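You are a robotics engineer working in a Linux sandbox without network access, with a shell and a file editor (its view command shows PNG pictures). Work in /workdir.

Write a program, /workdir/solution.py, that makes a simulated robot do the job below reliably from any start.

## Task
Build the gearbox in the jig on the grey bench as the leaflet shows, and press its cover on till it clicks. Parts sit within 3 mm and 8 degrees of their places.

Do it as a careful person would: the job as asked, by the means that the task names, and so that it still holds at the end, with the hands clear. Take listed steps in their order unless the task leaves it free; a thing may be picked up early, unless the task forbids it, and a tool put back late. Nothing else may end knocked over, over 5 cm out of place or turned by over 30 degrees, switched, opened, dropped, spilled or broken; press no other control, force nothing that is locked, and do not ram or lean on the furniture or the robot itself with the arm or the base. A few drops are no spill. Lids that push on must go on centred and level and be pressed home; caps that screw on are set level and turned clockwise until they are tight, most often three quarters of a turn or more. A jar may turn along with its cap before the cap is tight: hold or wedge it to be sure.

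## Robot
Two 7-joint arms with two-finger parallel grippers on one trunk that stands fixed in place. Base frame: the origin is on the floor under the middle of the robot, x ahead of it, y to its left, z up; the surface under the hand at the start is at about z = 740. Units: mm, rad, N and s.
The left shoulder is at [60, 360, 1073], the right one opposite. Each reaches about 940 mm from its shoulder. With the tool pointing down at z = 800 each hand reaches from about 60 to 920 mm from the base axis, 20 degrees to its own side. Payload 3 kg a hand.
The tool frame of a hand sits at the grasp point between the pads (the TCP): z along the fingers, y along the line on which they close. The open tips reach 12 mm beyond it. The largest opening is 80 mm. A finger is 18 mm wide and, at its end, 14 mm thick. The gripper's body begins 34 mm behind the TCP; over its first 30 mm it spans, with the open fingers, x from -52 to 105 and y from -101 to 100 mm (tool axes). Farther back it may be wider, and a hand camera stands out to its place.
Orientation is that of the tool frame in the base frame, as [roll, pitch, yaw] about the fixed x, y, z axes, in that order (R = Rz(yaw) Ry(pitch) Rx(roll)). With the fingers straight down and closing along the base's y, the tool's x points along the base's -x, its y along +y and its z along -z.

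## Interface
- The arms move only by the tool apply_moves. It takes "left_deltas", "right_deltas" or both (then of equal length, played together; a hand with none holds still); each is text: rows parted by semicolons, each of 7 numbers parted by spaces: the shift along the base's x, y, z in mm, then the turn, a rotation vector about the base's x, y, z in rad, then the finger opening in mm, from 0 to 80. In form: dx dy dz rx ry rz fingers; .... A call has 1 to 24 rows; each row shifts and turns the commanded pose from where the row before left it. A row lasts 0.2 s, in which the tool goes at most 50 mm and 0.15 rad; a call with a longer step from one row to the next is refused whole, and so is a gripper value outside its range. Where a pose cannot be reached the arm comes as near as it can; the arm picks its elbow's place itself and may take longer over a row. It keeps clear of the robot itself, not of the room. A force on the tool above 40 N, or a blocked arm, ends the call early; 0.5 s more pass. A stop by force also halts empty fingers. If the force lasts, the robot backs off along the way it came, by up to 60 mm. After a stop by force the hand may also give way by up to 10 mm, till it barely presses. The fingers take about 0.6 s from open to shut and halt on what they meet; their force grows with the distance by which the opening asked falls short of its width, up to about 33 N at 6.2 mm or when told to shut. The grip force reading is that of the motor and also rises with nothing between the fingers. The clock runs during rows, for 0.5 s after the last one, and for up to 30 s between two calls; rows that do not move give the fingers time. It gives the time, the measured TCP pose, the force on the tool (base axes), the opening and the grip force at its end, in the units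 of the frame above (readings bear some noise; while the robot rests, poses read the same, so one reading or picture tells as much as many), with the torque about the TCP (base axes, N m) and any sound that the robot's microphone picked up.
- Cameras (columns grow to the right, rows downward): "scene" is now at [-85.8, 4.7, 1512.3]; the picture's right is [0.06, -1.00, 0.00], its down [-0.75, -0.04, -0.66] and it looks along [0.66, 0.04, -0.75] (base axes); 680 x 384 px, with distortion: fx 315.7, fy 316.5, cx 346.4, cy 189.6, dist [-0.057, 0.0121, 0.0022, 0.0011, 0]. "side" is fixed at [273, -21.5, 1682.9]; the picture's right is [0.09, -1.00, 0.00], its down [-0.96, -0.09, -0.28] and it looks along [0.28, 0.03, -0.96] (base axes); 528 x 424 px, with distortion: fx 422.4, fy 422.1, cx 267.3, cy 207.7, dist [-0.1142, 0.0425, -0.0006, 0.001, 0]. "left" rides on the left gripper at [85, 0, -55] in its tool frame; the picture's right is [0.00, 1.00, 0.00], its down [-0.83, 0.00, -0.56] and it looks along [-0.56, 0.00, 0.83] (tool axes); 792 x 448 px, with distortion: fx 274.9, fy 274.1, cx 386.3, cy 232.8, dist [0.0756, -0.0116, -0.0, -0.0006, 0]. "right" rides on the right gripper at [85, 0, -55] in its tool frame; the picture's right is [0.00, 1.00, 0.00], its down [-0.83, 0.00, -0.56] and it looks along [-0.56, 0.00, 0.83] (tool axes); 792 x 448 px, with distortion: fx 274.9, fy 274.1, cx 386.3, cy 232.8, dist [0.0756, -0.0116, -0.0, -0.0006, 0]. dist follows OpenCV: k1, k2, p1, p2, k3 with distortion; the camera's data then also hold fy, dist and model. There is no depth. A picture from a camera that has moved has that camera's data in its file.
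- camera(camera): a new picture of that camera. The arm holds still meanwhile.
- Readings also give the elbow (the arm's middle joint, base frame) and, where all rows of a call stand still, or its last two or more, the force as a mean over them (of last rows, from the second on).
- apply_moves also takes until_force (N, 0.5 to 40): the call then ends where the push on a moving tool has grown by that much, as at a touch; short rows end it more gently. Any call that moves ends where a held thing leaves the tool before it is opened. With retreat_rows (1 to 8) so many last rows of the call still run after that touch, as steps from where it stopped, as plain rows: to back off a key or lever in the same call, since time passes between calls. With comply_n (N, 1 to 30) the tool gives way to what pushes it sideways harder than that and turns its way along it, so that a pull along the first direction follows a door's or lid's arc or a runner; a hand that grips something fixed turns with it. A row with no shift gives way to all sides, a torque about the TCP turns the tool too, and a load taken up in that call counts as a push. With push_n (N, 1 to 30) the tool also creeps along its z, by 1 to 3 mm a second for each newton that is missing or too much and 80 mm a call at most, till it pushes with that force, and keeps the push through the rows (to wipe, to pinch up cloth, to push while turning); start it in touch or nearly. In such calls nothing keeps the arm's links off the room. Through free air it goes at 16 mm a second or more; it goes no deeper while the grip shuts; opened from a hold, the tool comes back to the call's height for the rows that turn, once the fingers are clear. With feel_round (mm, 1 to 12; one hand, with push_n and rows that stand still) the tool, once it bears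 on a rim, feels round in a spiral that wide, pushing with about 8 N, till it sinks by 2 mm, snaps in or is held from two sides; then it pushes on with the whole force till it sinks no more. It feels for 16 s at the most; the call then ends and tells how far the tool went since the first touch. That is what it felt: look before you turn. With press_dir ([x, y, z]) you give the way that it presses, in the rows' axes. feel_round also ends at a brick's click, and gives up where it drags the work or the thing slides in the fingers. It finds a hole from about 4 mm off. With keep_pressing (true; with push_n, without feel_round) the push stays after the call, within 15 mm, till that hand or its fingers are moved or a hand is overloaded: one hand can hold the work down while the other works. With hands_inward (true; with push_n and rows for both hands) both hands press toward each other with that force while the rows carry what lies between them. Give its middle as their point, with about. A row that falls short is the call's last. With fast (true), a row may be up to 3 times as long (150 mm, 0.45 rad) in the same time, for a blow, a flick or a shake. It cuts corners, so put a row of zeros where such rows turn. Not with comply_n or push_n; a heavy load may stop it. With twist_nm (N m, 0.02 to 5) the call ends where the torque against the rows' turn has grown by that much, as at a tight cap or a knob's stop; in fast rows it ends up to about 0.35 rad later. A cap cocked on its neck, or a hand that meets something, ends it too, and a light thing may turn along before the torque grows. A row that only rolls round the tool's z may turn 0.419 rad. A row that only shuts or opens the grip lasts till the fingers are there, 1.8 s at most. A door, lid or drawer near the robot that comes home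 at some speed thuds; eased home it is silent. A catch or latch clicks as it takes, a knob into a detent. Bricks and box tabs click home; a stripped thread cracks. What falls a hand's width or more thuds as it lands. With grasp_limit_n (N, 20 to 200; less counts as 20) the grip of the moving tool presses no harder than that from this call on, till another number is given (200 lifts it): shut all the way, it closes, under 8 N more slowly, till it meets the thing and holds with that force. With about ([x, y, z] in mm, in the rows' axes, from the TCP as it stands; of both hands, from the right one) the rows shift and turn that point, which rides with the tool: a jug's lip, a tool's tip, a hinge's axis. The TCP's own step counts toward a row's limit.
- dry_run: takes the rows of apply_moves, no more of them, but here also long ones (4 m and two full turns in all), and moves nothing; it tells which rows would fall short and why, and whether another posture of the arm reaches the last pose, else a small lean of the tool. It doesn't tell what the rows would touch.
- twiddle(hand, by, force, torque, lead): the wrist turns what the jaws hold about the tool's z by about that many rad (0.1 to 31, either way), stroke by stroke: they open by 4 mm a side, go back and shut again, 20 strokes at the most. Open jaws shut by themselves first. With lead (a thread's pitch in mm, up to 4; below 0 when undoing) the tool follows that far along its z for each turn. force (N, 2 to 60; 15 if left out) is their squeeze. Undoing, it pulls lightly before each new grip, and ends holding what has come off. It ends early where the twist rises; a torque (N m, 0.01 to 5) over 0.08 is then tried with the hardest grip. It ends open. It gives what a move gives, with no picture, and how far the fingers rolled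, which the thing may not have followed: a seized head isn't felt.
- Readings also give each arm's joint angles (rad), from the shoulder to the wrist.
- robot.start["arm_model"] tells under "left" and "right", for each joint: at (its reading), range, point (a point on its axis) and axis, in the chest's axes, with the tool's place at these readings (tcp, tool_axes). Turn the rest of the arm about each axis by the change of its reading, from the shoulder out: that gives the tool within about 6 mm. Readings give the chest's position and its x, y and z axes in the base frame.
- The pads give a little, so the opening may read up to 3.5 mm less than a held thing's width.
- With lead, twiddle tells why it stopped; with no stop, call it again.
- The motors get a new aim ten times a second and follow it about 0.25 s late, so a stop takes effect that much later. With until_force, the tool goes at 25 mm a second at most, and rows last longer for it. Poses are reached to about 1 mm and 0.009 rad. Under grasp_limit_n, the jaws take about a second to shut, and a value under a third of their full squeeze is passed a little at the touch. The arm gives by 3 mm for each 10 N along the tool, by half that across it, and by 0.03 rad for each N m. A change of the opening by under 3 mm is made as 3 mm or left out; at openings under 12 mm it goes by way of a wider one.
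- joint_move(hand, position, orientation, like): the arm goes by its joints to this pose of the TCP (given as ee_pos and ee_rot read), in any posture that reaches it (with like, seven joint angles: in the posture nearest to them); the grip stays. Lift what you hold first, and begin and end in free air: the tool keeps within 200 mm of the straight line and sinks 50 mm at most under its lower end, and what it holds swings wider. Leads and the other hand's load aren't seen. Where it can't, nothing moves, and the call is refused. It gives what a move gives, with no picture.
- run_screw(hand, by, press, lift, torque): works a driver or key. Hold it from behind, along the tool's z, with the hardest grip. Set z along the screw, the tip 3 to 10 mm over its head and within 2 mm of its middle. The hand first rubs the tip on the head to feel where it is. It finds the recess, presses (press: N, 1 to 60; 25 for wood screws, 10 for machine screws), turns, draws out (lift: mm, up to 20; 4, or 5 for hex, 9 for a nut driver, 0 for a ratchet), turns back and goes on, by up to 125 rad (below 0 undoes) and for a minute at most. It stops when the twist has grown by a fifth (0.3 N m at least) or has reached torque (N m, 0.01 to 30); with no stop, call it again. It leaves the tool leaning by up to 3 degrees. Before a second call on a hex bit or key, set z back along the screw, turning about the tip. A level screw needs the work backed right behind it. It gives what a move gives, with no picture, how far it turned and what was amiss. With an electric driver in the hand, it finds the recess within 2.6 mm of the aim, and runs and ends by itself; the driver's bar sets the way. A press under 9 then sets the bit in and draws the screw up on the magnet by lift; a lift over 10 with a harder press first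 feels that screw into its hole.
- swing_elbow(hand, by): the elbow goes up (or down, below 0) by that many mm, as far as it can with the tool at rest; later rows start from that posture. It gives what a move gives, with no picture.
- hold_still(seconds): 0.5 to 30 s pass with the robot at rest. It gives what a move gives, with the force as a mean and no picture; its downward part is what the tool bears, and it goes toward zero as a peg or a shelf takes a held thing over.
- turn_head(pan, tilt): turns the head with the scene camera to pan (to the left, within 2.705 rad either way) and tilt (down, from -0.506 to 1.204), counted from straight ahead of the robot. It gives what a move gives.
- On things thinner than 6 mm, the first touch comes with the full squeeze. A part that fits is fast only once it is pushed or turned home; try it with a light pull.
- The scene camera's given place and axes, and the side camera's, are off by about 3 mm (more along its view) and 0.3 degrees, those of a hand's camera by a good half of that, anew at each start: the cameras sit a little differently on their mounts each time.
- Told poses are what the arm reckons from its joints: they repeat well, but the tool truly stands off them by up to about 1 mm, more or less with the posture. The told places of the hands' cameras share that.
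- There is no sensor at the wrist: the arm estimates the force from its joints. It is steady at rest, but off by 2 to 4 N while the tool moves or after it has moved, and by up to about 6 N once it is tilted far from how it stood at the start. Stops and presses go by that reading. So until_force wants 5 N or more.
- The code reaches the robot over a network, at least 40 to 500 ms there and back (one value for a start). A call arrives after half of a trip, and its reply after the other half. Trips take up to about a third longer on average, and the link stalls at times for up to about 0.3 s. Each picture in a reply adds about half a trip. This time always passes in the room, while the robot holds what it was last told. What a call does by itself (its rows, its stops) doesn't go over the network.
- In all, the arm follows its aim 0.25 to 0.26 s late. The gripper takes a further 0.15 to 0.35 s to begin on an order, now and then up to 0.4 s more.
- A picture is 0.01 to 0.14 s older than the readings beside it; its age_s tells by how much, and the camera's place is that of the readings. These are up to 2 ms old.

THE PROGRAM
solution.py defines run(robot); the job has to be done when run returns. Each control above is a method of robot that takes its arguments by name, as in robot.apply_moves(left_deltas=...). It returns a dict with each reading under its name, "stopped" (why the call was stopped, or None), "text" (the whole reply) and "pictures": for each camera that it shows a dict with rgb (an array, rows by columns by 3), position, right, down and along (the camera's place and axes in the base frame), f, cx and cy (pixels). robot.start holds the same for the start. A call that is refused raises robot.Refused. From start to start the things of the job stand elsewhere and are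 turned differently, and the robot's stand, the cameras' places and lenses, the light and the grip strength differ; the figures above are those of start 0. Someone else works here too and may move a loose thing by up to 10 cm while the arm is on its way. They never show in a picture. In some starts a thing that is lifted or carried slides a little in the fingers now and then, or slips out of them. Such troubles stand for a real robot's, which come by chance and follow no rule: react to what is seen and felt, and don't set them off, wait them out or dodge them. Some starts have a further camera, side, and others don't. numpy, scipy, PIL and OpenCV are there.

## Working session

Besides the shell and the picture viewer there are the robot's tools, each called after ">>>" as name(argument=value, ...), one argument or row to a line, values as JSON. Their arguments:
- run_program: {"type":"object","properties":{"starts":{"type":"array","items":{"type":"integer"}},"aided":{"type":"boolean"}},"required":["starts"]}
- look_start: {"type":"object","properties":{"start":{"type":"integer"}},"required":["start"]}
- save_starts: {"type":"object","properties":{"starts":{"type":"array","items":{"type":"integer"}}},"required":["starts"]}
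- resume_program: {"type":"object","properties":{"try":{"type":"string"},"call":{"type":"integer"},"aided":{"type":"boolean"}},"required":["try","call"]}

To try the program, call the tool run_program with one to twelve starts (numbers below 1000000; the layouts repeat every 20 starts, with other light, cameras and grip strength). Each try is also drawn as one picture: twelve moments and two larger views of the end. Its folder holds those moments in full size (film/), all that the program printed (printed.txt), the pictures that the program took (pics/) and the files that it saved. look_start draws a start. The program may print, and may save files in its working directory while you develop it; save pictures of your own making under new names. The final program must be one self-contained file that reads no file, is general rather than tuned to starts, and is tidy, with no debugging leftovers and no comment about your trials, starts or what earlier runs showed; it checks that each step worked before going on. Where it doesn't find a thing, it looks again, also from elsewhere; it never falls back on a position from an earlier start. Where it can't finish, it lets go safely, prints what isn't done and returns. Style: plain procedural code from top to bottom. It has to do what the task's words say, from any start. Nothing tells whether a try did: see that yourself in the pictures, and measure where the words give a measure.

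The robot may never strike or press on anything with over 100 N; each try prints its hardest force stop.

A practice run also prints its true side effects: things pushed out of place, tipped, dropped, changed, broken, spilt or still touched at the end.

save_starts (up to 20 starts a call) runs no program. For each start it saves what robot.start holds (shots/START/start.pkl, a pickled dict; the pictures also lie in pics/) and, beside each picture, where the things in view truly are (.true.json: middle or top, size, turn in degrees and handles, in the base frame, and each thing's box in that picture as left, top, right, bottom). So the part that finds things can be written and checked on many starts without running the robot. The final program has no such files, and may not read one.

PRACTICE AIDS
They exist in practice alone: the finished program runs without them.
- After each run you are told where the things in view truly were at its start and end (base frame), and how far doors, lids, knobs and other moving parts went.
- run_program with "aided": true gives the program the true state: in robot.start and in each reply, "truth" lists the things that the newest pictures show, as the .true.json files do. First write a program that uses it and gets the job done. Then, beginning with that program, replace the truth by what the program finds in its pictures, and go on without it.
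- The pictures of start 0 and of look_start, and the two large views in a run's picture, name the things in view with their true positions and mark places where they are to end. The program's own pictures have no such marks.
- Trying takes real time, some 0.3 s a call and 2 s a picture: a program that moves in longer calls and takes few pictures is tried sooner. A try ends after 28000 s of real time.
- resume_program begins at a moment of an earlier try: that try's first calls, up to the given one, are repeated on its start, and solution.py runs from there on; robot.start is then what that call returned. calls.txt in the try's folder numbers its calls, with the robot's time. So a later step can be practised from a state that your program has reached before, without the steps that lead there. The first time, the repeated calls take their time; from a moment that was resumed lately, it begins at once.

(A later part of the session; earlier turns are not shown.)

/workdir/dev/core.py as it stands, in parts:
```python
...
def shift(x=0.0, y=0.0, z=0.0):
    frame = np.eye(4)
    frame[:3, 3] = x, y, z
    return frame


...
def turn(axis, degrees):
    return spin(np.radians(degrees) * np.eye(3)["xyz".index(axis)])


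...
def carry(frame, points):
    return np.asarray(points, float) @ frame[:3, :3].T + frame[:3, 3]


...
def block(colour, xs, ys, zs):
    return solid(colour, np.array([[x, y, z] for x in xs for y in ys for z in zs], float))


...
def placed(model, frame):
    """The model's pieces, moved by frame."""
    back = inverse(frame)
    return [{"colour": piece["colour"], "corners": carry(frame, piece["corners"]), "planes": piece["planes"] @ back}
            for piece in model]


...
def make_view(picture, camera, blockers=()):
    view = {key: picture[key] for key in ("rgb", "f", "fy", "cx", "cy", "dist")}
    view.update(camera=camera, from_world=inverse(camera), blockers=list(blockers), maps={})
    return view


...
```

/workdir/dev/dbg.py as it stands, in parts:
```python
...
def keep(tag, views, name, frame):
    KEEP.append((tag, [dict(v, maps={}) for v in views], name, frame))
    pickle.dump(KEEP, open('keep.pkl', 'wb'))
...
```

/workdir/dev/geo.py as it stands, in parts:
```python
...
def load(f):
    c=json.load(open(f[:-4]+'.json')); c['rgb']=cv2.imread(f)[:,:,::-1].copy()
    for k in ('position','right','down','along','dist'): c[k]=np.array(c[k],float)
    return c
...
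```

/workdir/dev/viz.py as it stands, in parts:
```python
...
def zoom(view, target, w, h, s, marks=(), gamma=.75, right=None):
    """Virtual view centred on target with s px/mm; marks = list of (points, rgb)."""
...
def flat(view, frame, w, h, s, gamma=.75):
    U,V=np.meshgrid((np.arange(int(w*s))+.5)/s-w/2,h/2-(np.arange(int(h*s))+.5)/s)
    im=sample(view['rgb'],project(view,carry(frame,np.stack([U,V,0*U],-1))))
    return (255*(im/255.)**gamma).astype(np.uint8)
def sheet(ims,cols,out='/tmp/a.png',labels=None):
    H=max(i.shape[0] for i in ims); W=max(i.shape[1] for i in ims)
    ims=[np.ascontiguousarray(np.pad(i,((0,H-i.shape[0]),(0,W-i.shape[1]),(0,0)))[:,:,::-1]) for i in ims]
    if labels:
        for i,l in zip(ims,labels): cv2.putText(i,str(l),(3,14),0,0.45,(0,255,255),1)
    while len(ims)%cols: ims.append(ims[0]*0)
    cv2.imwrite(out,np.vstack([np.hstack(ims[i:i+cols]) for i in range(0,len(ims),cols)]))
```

View /workdir/start0/pics/000_scene.png

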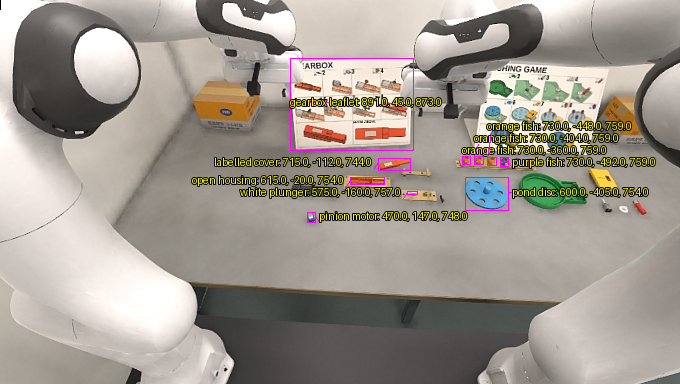

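```bash
cd /workdir && ls shots/0 shots/0/pics 2>/dev/null | head -30; python3 -c "
import pickle,numpy as np
V,T,S,M=pickle.load(open('survey/0.pkl','rb'))
for k,v in T.items(): print(k,v)
print({k:v for k,v in S.items() if k!='rgb'})
"; ls runs
```

```text
shots/0:
pics
start.pkl

shots/0/pics:
000_left.json
000_left.png
000_left.true.json
000_right.json
000_right.png
000_right.true.json
000_scene.json
000_scene.png
000_scene.true.json
000_side.json
000_side.png
000_side.true.json
pinion motor {'name': 'pinion motor', 'centre': [470.0, 147.0, 748.0], 'size': [32.0, 20.0, 15.0], 'yaw': 16.0, 'tilt': 0, 'foot_top_z': [740.0, 755.0]}
yellow crown gear {'name': 'yellow crown gear', 'centre': [730.0, 86.0, 745.0], 'size': [13.0, 20.0, 13.0], 'yaw': -7.0, 'tilt': 22, 'foot_top_z': [735.0, 755.0]}
blue spur gear {'name': 'blue spur gear', 'centre': [575.0, 197.0, 760.0], 'size': [9.0, 20.0, 9.0], 'yaw': -90.0, 'tilt': 0, 'foot_top_z': [755.0, 765.0]}
green cam gear {'name': 'green cam gear', 'centre': [575.0, 113.0, 760.0], 'size': [11.0, 20.0, 11.0], 'yaw': -90.0, 'tilt': 0, 'foot_top_z': [754.0, 766.0]}
white plunger {'name': 'white plunger', 'centre': [575.0, -160.0, 757.0], 'size': [30.0, 8.0, 7.0], 'yaw': 90.0, 'tilt': 0, 'foot_top_z': [753.0, 760.0]}
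black lever {'name': 'black lever', 'centre': [560.0, -256.0, 747.0], 'size': [27.0, 6.0, 17.0], 'yaw': 8.0, 'tilt': 25, 'foot_top_z': [733.0, 760.0]}
labelled cover {'name': 'labelled cover', 'centre': [715.0, -112.0, 744.0], 'size': [110.0, 24.0, 9.0], 'yaw': -69.0, 'tilt': 0, 'foot_top_z': [740.0, 749.0]}
pond disc {'name': 'pond disc', 'centre': [600.0, -405.0, 754.0], 'size': [130.0, 132.0, 28.0], 'yaw': -90.0, 'tilt': 0, 'foot_top_z': [740.0, 768.0]}
game tub {'name': 'game tub', 'centre': [615.0, -619.0, 755.0], 'size': [201.0, 141.0, 30.0], 'yaw': -90.0, 'tilt': 0, 'foot_top_z': [740.0, 770.0]}
open housing {'name': 'open housing', 'centre': [615.0, -20.0, 754.0], 'size': [110.0, 24.0, 12.0], 'yaw': -90.0, 'tilt': 0, 'foot_top_z': [748.0, 760.0]}
orange fish {'name': 'orange fish', 'centre': [730.0, -360.0, 759.0], 'size': [24.0, 24.0, 31.0], 'yaw': -140.0, 'tilt': 0, 'foot_top_z': [744.0, 775.0]}
purple fish {'name': 'purple fish', 'centre': [730.0, -580.0, 759.0], 'size': [24.0, 24.0, 31.0], 'yaw': -15.0, 'tilt': 0, 'foot_top_z': [744.0, 775.0]}
gearbox leaflet {'name': 'gearbox leaflet', 'centre': [891.0, 45.0, 873.0], 'size': [420.0, 193.0, 265.0], 'yaw': -83.0, 'tilt': 0, 'foot_top_z': [740.0, 1005.0]}
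game motor {'name': 'game motor', 'centre': [566.0, -781.0, 748.0], 'size': [47.0, 20.0, 15.0], 'yaw': -4.0, 'tilt': 0, 'foot_top_z': [740.0, 755.0]}
{'position': array([ -85.8,    4.6, 1512.3]), 'right': array([ 0.0591, -0.9983,  0.    ]), 'down': array([-0.7468, -0.0442, -0.6636]), 'along': array([ 0.6625,  0.0392, -0.7481]), 'f': 315.7, 'cx': 346.4, 'cy': 189.6, 'fy': 316.5, 'dist': array([-0.057 ,  0.0121,  0.0022,  0.0011,  0.    ]), 'model': 'radial', 'age_s': 0.019}
002_start0
003_start19
004_start19
005_start14
006_start15
007_start15
007_start4
007_start6
008_start14
009_start13
009_start15
009_start4
010_start15
011_start14
012_start15
013_start15
014_start15
015_start15
016_start0
016_start1
016_start2
016_start3
016_start4
016_start5
016_start6
016_start7
016_start8
016_start9
017_start10
017_start11
017_start12
017_start13
017_start14
017_start15
017_start16
017_start17
017_start18
017_start19
```

```bash
cd /workdir && cat > /tmp/lf.py <<'E'
import sys; sys.path.insert(0,'/workdir/dev')
from viz import *
import pickle
ims=[]
for s in (0,6,10,13,17,19):
    V,T,S,M=pickle.load(open(f'survey/{s}.pkl','rb'))
    t=T['gearbox leaflet']
    F=shift(*t['centre'])@turn('z',t['yaw'])@turn('x',70)
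    cam=np.eye(4); cam[:3,:3]=np.array([S['right'],S['down'],S['along']]).T; cam[:3,3]=S['position']
    v=make_view(S,cam)
    ims.append(flat(v,F@shift(0,0,45),500,360,1.2))
sheet(ims,2)
E
python3 /tmp/lf.py; python3 - <<'E'
import pickle,numpy as np
for s in range(20):
    V,T,S,M=pickle.load(open(f'/workdir/survey/{s}.pkl','rb'))
    H=T['open housing']['centre']
    o=[f"{s:2d} H{H[0]:.0f},{H[1]:.0f}"]
    for k in ('pinion motor','yellow crown gear','blue spur gear','green cam gear','white plunger','black lever','labelled cover'):
        t=T.get(k)
        o.append(k.split()[1][:3]+(f" {t['centre'][0]:.0f},{t['centre'][1]:.0f},{t['centre'][2]-740:.0f} y{t['yaw']:.0f} t{t['tilt']}" if t else ' none'))
    print(' | '.join(o))
E
```

```text
 0 H615,-20 | mot 470,147,8 y16 t0 | cro 730,86,5 y-7 t22 | spu 575,197,20 y-90 t0 | cam 575,113,20 y-90 t0 | plu 575,-160,17 y90 t0 | lev 560,-256,7 y8 t25 | cov 715,-112,4 y-69 t0
 1 H665,-20 | mot 695,93,8 y-93 t0 | cro 758,156,5 y-52 t22 | spu 625,197,20 y-90 t0 | cam 625,113,20 y-90 t0 | plu 625,-160,17 y90 t0 | lev 648,-272,7 y60 t25 | cov 725,-185,14 y-90 t0
 2 H665,30 | mot 585,300,8 y87 t0 | cro 727,32,5 y-119 t22 | spu 625,247,20 y-90 t0 | cam 625,163,20 y-90 t0 | plu 625,-110,17 y90 t0 | lev 524,-110,7 y-74 t25 | cov 682,-182,4 y-82 t0
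 3 H715,-120 | mot 569,-112,8 y-70 t0 | cro 655,-194,5 y126 t22 | spu 675,97,20 y-90 t0 | cam 675,13,20 y-90 t0 | plu 675,-260,17 y90 t0 | lev 700,-257,8 y-128 t8 | cov 774,-324,14 y-92 t0
 4 H665,30 | mot 583,64,8 y60 t0 | cro 549,-114,5 y71 t26 | spu 625,247,20 y-90 t0 | cam 625,163,20 y-90 t0 | plu 625,-110,17 y90 t0 | lev 684,-160,7 y144 t25 | cov 745,-130,10 y-91 t30
 5 H615,-20 | mot 494,156,8 y74 t0 | cro 521,-62,5 y-56 t22 | spu 575,197,20 y-90 t0 | cam 575,113,20 y-90 t0 | plu 575,-160,17 y90 t0 | lev 575,44,6 y-133 t53 | cov 631,-185,4 y-94 t0
 6 H615,-20 | mot 504,156,8 y102 t0 | cro 735,118,5 y48 t22 | spu 575,197,20 y-90 t0 | cam 575,113,20 y-90 t0 | plu 575,-160,17 y90 t0 | lev 664,-25,3 y-146 t90 | cov 739,-158,4 y-88 t0
 7 H615,-120 | mot 540,194,8 y160 t0 | cro 727,16,5 y161 t22 | spu 575,97,20 y-90 t0 | cam 575,13,20 y-90 t0 | plu 575,-260,17 y90 t0 | lev 682,-77,7 y-20 t25 | cov 628,-328,4 y-96 t0
 8 H615,-20 | mot 679,-17,8 y-135 t0 | cro 714,106,5 y157 t26 | spu 575,197,20 y-90 t0 | cam 575,113,20 y-90 t0 | plu 575,-160,17 y90 t0 | lev 625,-214,7 y-122 t25 | cov 736,-196,4 y-90 t0
 9 H615,30 | mot 442,298,8 y-120 t0 | cro 737,90,5 y13 t26 | spu 575,247,20 y-90 t0 | cam 575,163,20 y-90 t0 | plu 575,-110,17 y90 t0 | lev 498,99,7 y-109 t25 | cov 720,-37,4 y-95 t0
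10 H715,80 | mot 597,108,8 y-96 t0 | cro 783,163,5 y127 t22 | spu 675,297,20 y-90 t0 | cam 675,213,20 y-90 t0 | plu 675,-60,17 y90 t0 | lev 699,-123,7 y87 t25 | cov 737,-106,4 y-83 t0
11 H665,30 | mot 700,175,8 y-172 t0 | cro 600,126,5 y139 t22 | spu 625,247,20 y-90 t0 | cam 625,163,20 y-90 t0 | plu 625,-110,17 y90 t0 | lev 715,5,7 y1 t25 | cov 674,-184,4 y-96 t0
12 H715,30 | mot 715,307,8 y-58 t0 | cro 587,-59,5 y-1 t22 | spu 675,247,20 y-90 t0 | cam 675,163,20 y-90 t0 | plu 675,-110,17 y90 t0 | lev 717,-75,7 y-14 t25 | cov 775,-135,14 y-90 t0
13 H615,-20 | mot 678,113,8 y133 t0 | cro 719,-94,5 y68 t26 | spu 575,197,20 y-90 t0 | cam 575,113,20 y-90 t0 | plu 575,-160,17 y90 t0 | lev 634,-180,7 y36 t25 | cov 675,-185,14 y-90 t0
14 H615,-20 | mot 515,97,8 y-17 t0 | cro 548,-153,6 y128 t3 | spu 575,197,20 y-90 t0 | cam 575,113,20 y-90 t0 | plu 575,-160,17 y90 t0 | lev 513,-240,7 y118 t25 | cov 675,-185,14 y-90 t0
15 H615,-20 | mot 518,-28,8 y33 t0 | cro 649,150,5 y37 t26 | spu 575,197,20 y-90 t0 | cam 575,113,20 y-90 t0 | plu 575,-160,17 y90 t0 | lev 543,-69,7 y-176 t25 | cov 676,-181,14 y-93 t0
16 H715,-20 | mot 596,63,8 y-36 t0 | cro 761,215,5 y145 t22 | spu 675,197,20 y-90 t0 | cam 675,113,20 y-90 t0 | plu 675,-160,17 y90 t0 | lev 792,82,7 y-133 t25 | cov 777,-62,4 y-91 t0
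17 H615,-120 | mot 460,-89,8 y70 t0 | cro 686,-49,5 y88 t26 | spu 575,97,20 y-90 t0 | cam 575,13,20 y-90 t0 | plu 575,-260,17 y90 t0 | lev 484,-227,7 y48 t25 | cov 724,-291,4 y-102 t0
18 H665,-20 | mot 737,244,8 y-75 t0 | cro 780,38,5 y-33 t22 | spu 625,197,20 y-90 t0 | cam 625,113,20 y-90 t0 | plu 625,-160,17 y90 t0 | lev 605,-54,7 y104 t25 | cov 792,-155,4 y-95 t0
19 H615,-20 | mot 693,35,8 y-69 t0 | cro 541,104,5 y150 t22 | spu 575,197,20 y-90 t0 | cam 575,113,20 y-90 t0 | plu 575,-160,17 y90 t0 | lev 484,-189,7 y29 t25 | cov 696,-185,10 y-94 t30
```

View /tmp/a.png

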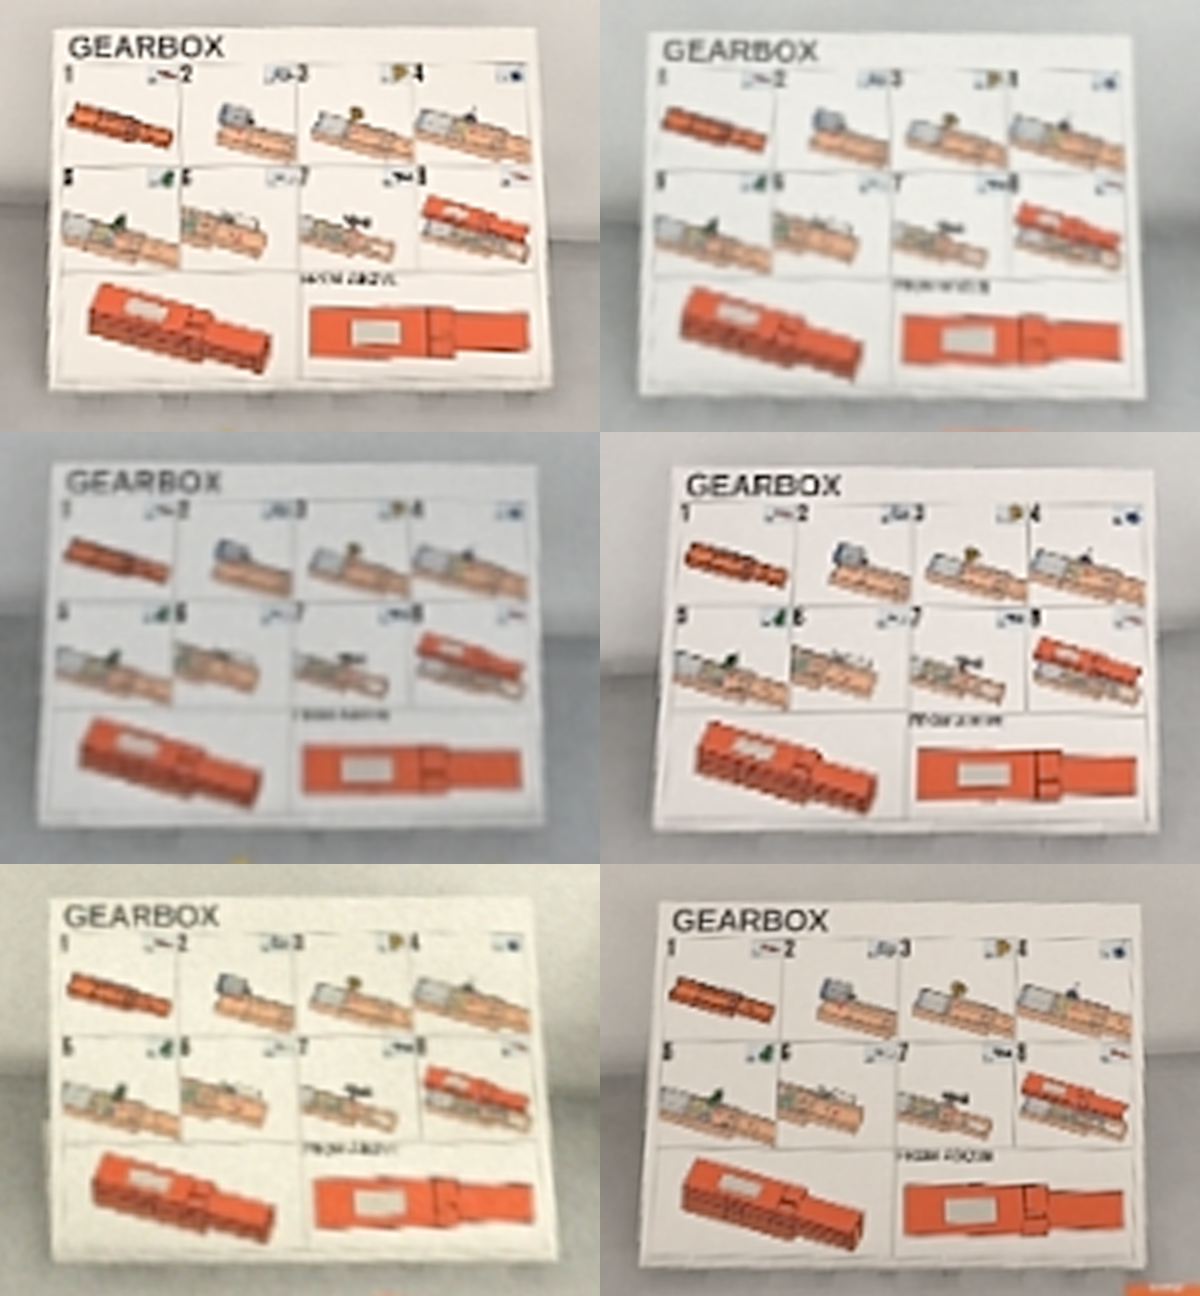

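```bash
cd /workdir && cat > dev/data.py <<'E'
import sys; sys.path.insert(0,'/workdir/dev')
import pickle, numpy as np
from viz import *
def load(s):
    V,T,S,M=pickle.load(open(f'/workdir/survey/{s}.pkl','rb'))
    cam=np.eye(4); cam[:3,:3]=np.array([S['right'],S['down'],S['along']]).T; cam[:3,3]=S['position']
    return V,T,make_view(S,cam)
E
cat > /tmp/lf.py <<'E'
import sys; sys.path.insert(0,'/workdir/dev')
from data import *
ims=[];lab=[]
for s in (0,3,5,6,7,10,14,17):
    V,T,S=load(s)
    ims.append(cv2.resize(S['rgb'][20:290,140:680],None,fx=1.45,fy=1.45,interpolation=cv2.INTER_CUBIC)); lab.append(s)
sheet(ims,2,labels=lab)
E
python3 /tmp/lf.py
```

```text
(no output)
```

View /tmp/a.png

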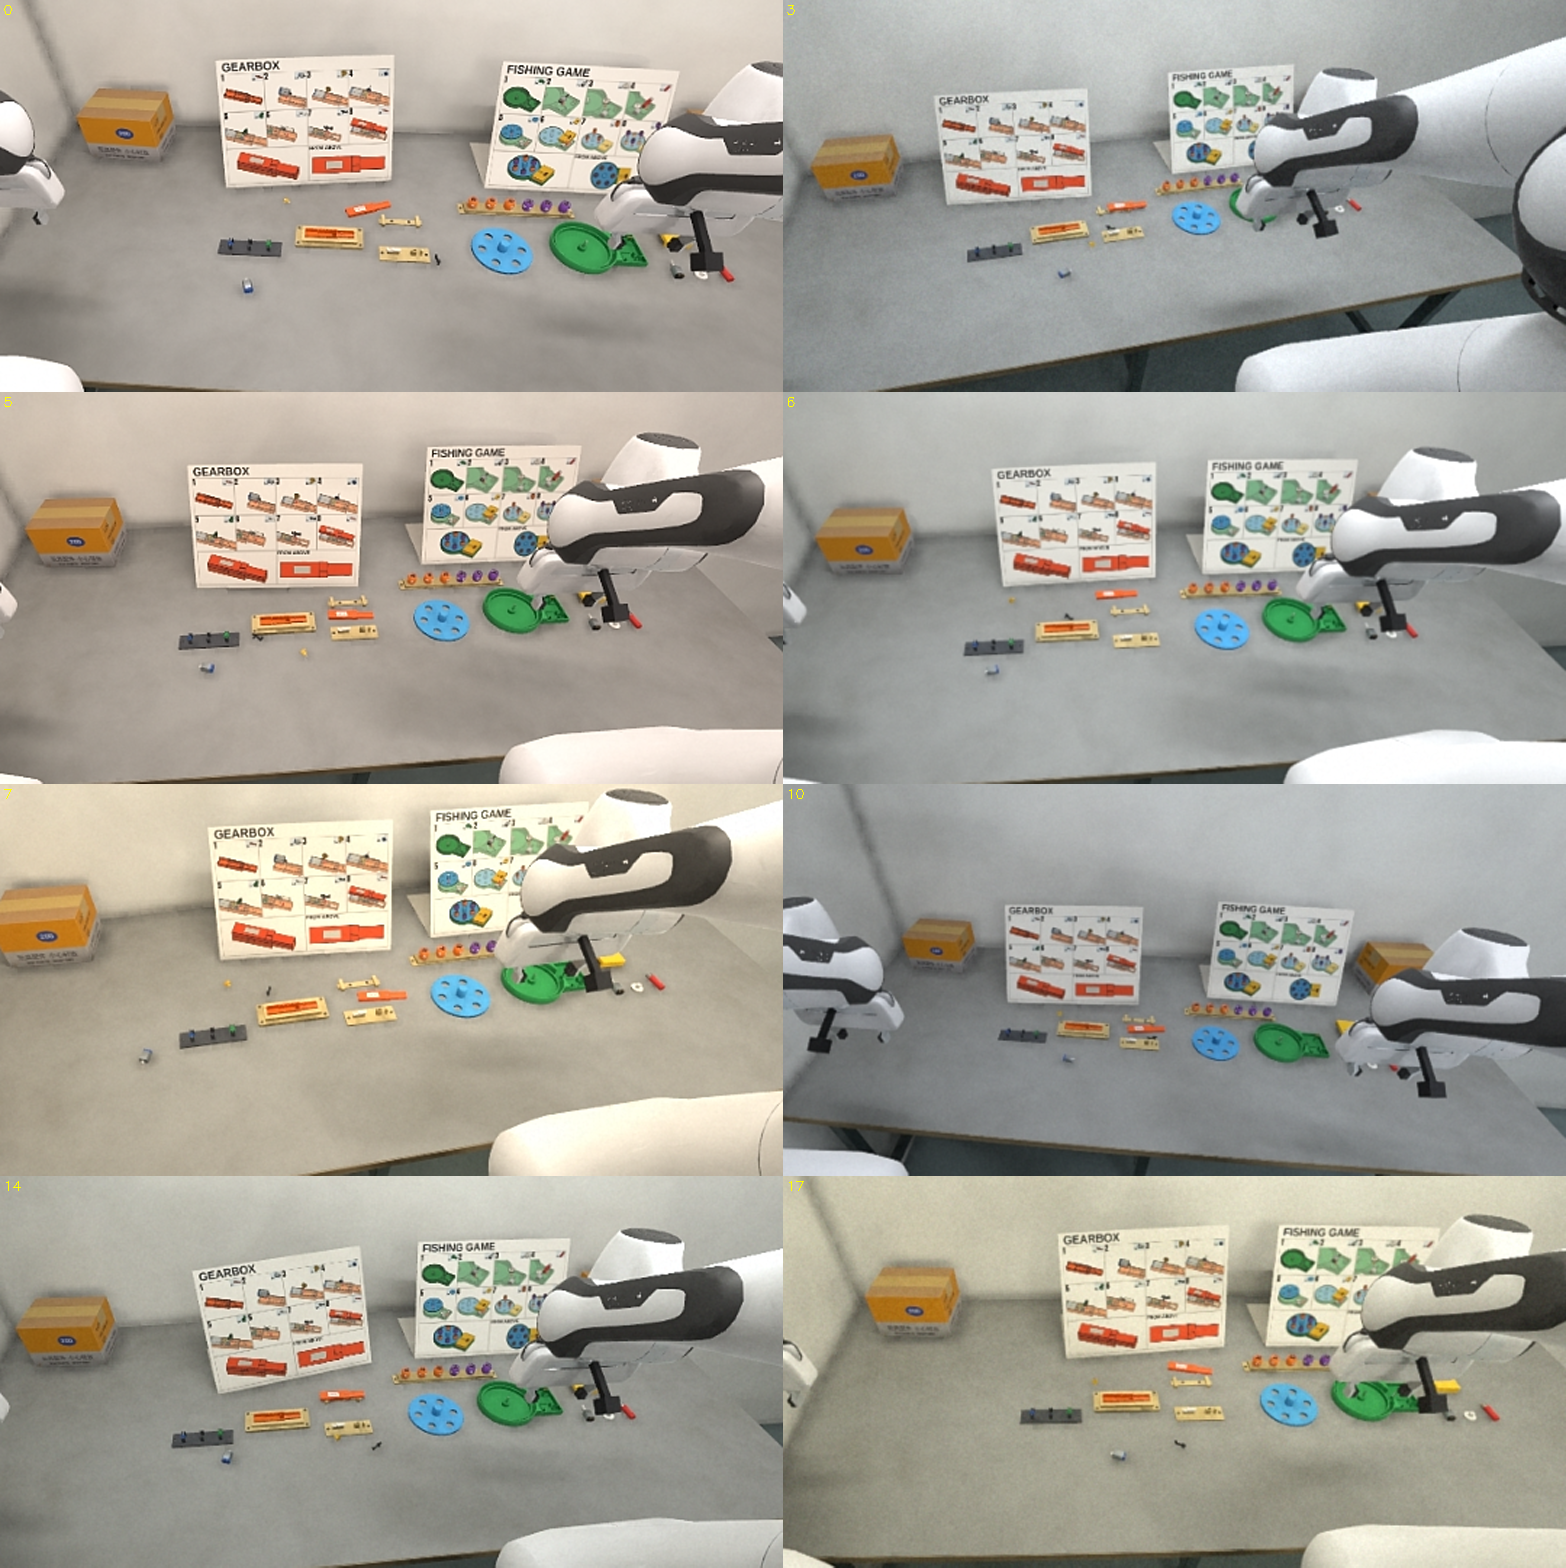

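```bash
cd /workdir && cat > /tmp/lf.py <<'E'
import sys; sys.path.insert(0,'/workdir/dev')
from data import *
ims=[];lab=[]
s=int(sys.argv[1])
V,T,S=load(s)
F=shift(660,0,742)@turn('z',-90)
for v in [S]+[V[i] for i in (0,1,2,3,5,6)]:
    ims.append(flat(v,F,900,560,.85,gamma=1))
ims.append(V[2]['rgb'][:,:765])
sheet(ims,2)
E
python3 /tmp/lf.py 8
```

```text
(no output)
```

View /tmp/a.png

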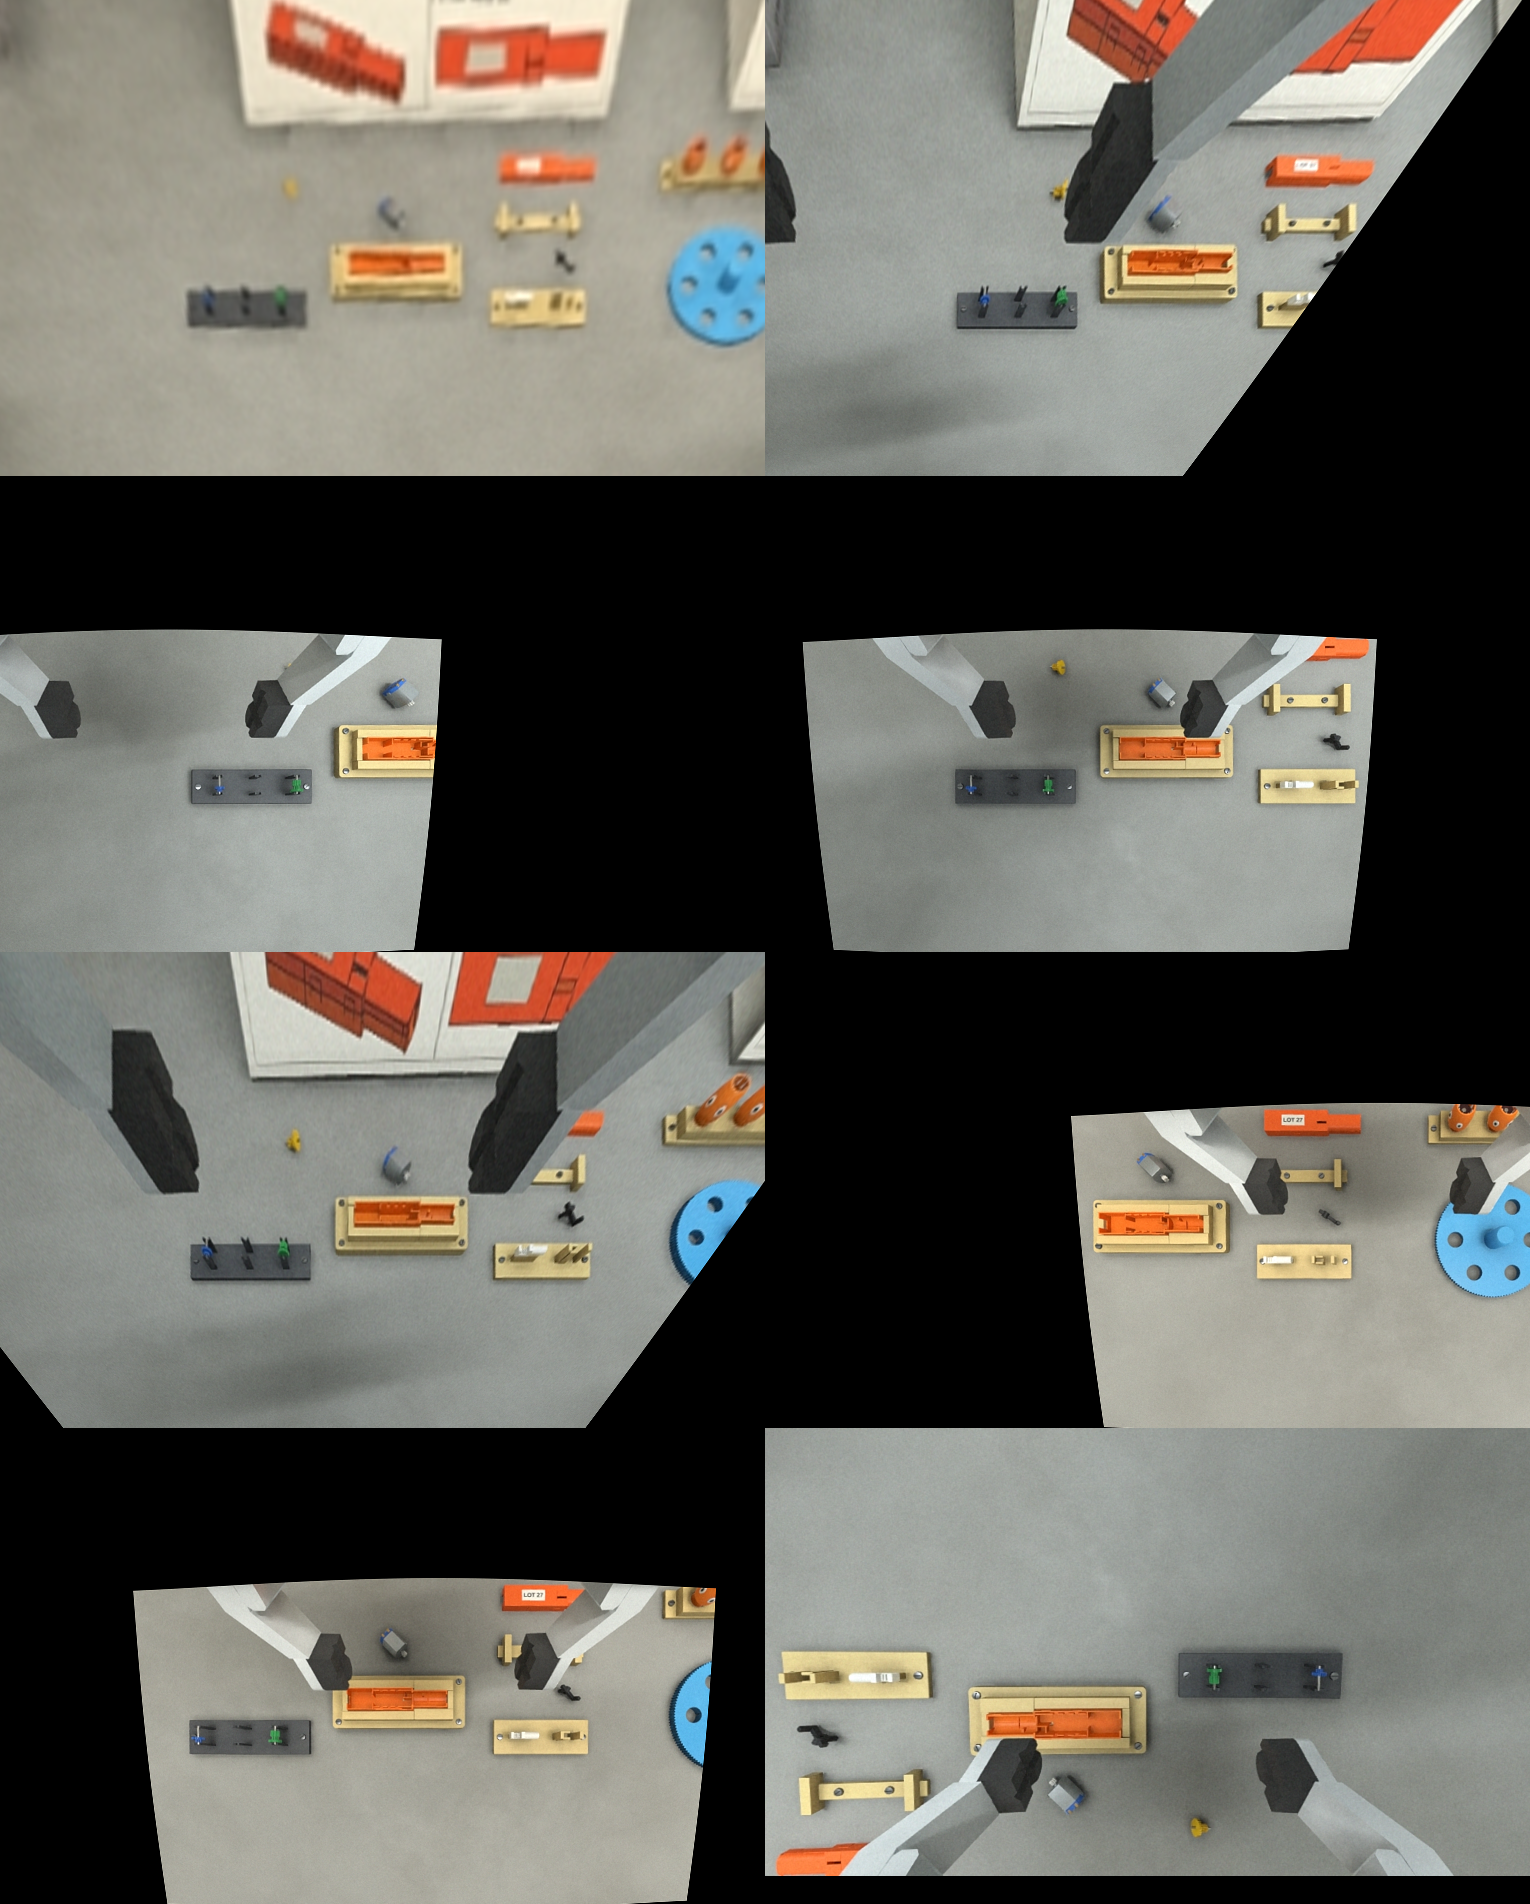

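```bash
cd /workdir && cat > dev/fix.py <<'E'
from core import *
# housing frame: u = -y_base, v = +x_base, z from rim (760)
RACK=[block("a",(-245,-105),(-60,-20),(-20,-15))]+[block("a",(u-4,u+4),(-40+v-.6,-40+v+.6),(-15,2.1)) for u in (-217,-175,-133) for v in (-9,9)]
JIGM=[block("a",(-78,78),(-31,31),(-20,-12)),block("b",(-64,64),(-21,21),(-12,-4))]
PLATE=[block("a",(110,220),(-60,-20),(-20,-15)),block("b",(128,152),(-43,-37),(-15,-7)),block("b",(178,184),(-45,-35),(-15,0)),block("b",(195,201),(-44,-36),(-15,0))]
REST=[block("a",(115,215),(52,68),(-20,-16)),block("b",(125,135),(42,78),(-20,-10)),block("b",(205,215),(42,78),(-20,-10))]
E
cat > /tmp/lf.py <<'E'
import sys; sys.path.insert(0,'/workdir/dev')
from data import *
from fix import *
def wire(model,H):
    P=[]
    for p in placed(model,H):
        c=p['corners']
        for i in range(8):
            for b in (1,2,4):
                if not i&b: P.append(np.linspace(c[i],c[i|b],int(np.linalg.norm(c[i]-c[i|b])*1.2)+2))
    return np.vstack(P)
s=int(sys.argv[1]); V,T,S=load(s)
H=shift(*T['open housing']['centre'][:2],760)@turn('z',-90)
ims=[]
for m,c,vs in ((RACK,(-175,-40,-10),(0,1,3)),(JIGM,(0,0,-10),(3,2,6)),(PLATE,(165,-40,-10),(7,5,6)),(REST,(165,60,-10),(4,5,0))):
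    for i in vs:
        ims.append(zoom(V[i],carry(H,c),170,90,3.1,[(wire(m,H),(255,0,255))] if len(sys.argv)>2 else [],right=(0,-1,0)))
sheet(ims,3)
E
python3 /tmp/lf.py 0 1
```

```text
(no output)
```

View /tmp/a.png

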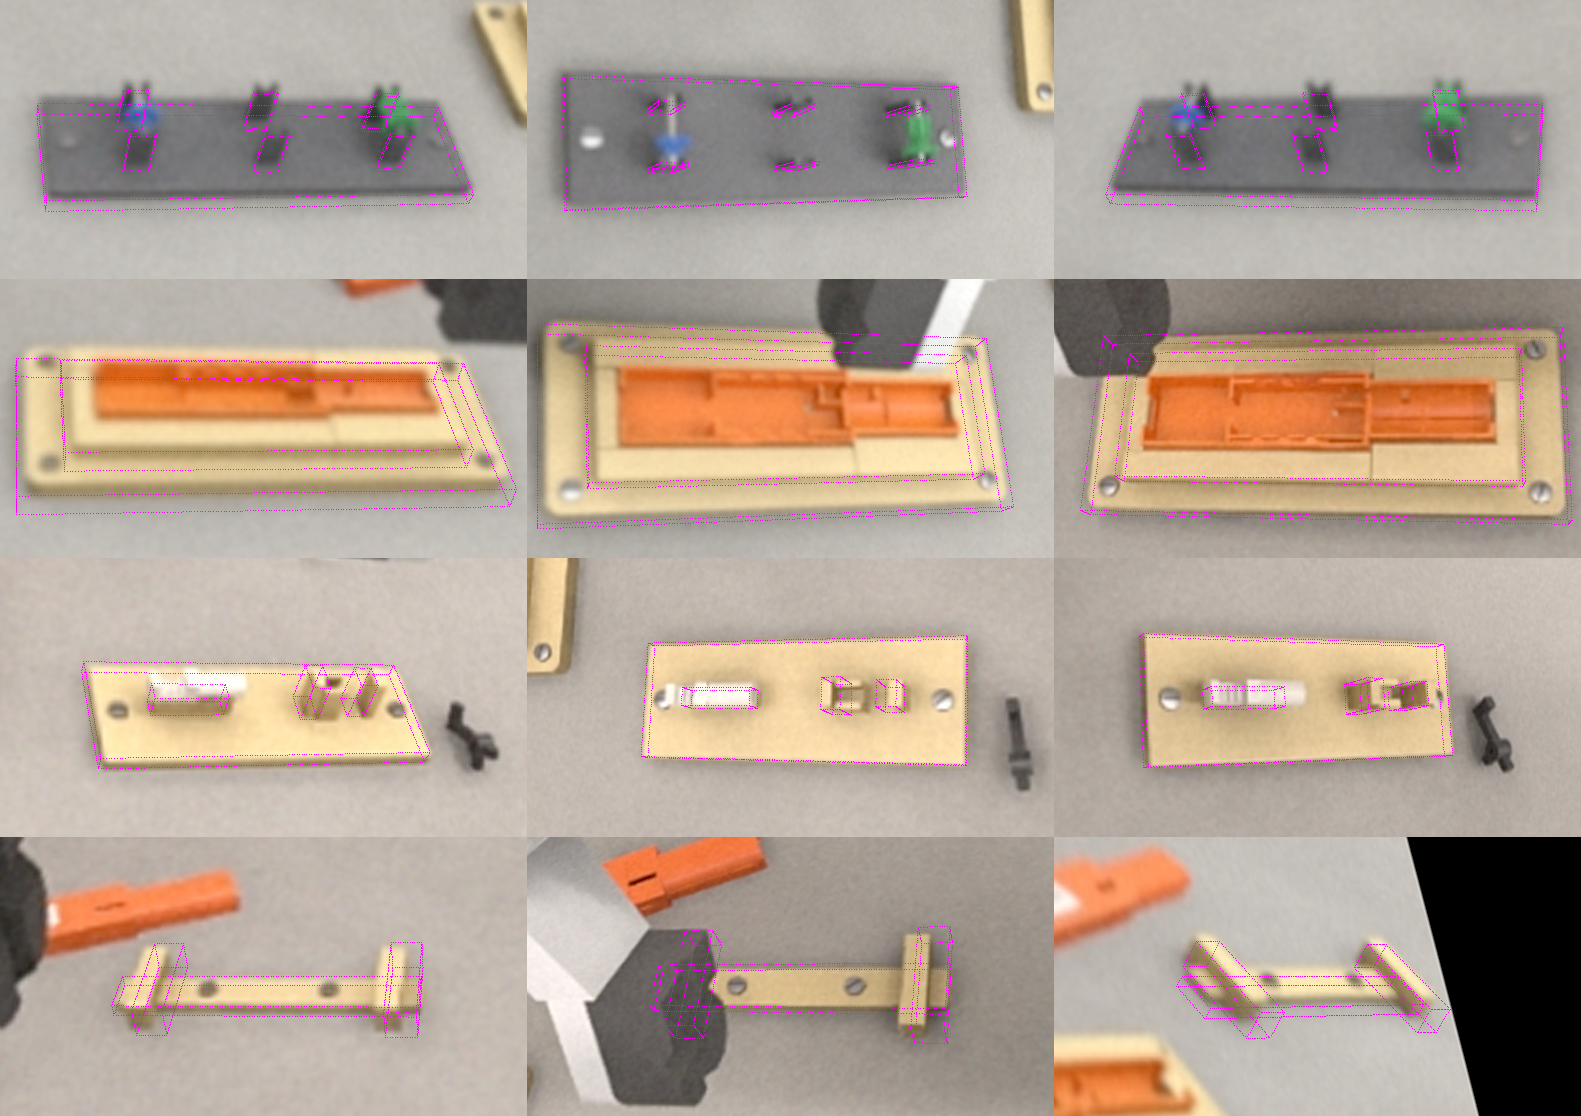

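```bash
cd /workdir && cat > dev/fix.py <<'E'
from core import *
RACK=[block("a",(-245,-105),(-60,-20),(-20,-17))]+[block("a",(u-4,u+4),(-40+v-.6,-40+v+.6),(-17,2.1)) for u in (-217,-175,-133) for v in (-9,9)]
JIGM=[block("a",(-77,77),(-30,30),(-20,-12)),block("b",(-63,63),(-21,21),(-12,-4))]
PLATE=[block("a",(110,220),(-60,-20),(-20,-17)),block("b",(128,152),(-43,-37),(-17,-6.7)),block("b",(178,189),(-45,-35),(-17,0)),block("b",(195,201),(-44,-36),(-17,0))]
REST=[block("a",(115,215),(53,67),(-20,-17)),block("b",(121,129),(43,77),(-20,-10)),block("b",(201,209),(43,77),(-20,-10))]
def wire(model,H,d=1.2):
    P=[]
    for p in placed(model,H):
        c=p['corners']
        for i in range(8):
            for b in (1,2,4):
                if not i&b: P.append(np.linspace(c[i],c[i|b],int(np.linalg.norm(c[i]-c[i|b])*d)+2))
    return np.vstack(P)
E
cat > /tmp/lf.py <<'E'
import sys; sys.path.insert(0,'/workdir/dev')
from data import *
from fix import *
H=shift(615,-20,760)@turn('z',-90)
ims=[]
K=pickle.load(open('runs/013_start15/keep.pkl','rb'))+pickle.load(open('runs/012_start15/keep.pkl','rb'))
def get(tag,name): return [k for k in K if k[0]==tag and k[2]==name][0][1]
for m,c,vs,w in ((PLATE,(170,-40,-10),get('found','plunger'),100),(RACK,(-195,-40,-8),get('found','spur gear'),80),(JIGM,(0,0,-10),get('housing','housing'),170),(REST,(165,60,-10),get('cover','cover')[:3],130)):
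    for v in vs:
        ims.append(zoom(v,carry(H,c),w,w*.6,520/w,[(wire(m,H,200/w),(255,0,255))],right=(0,-1,0)))
sheet(ims,3)
E
python3 /tmp/lf.py 0 1
```

```text
(no output)
```

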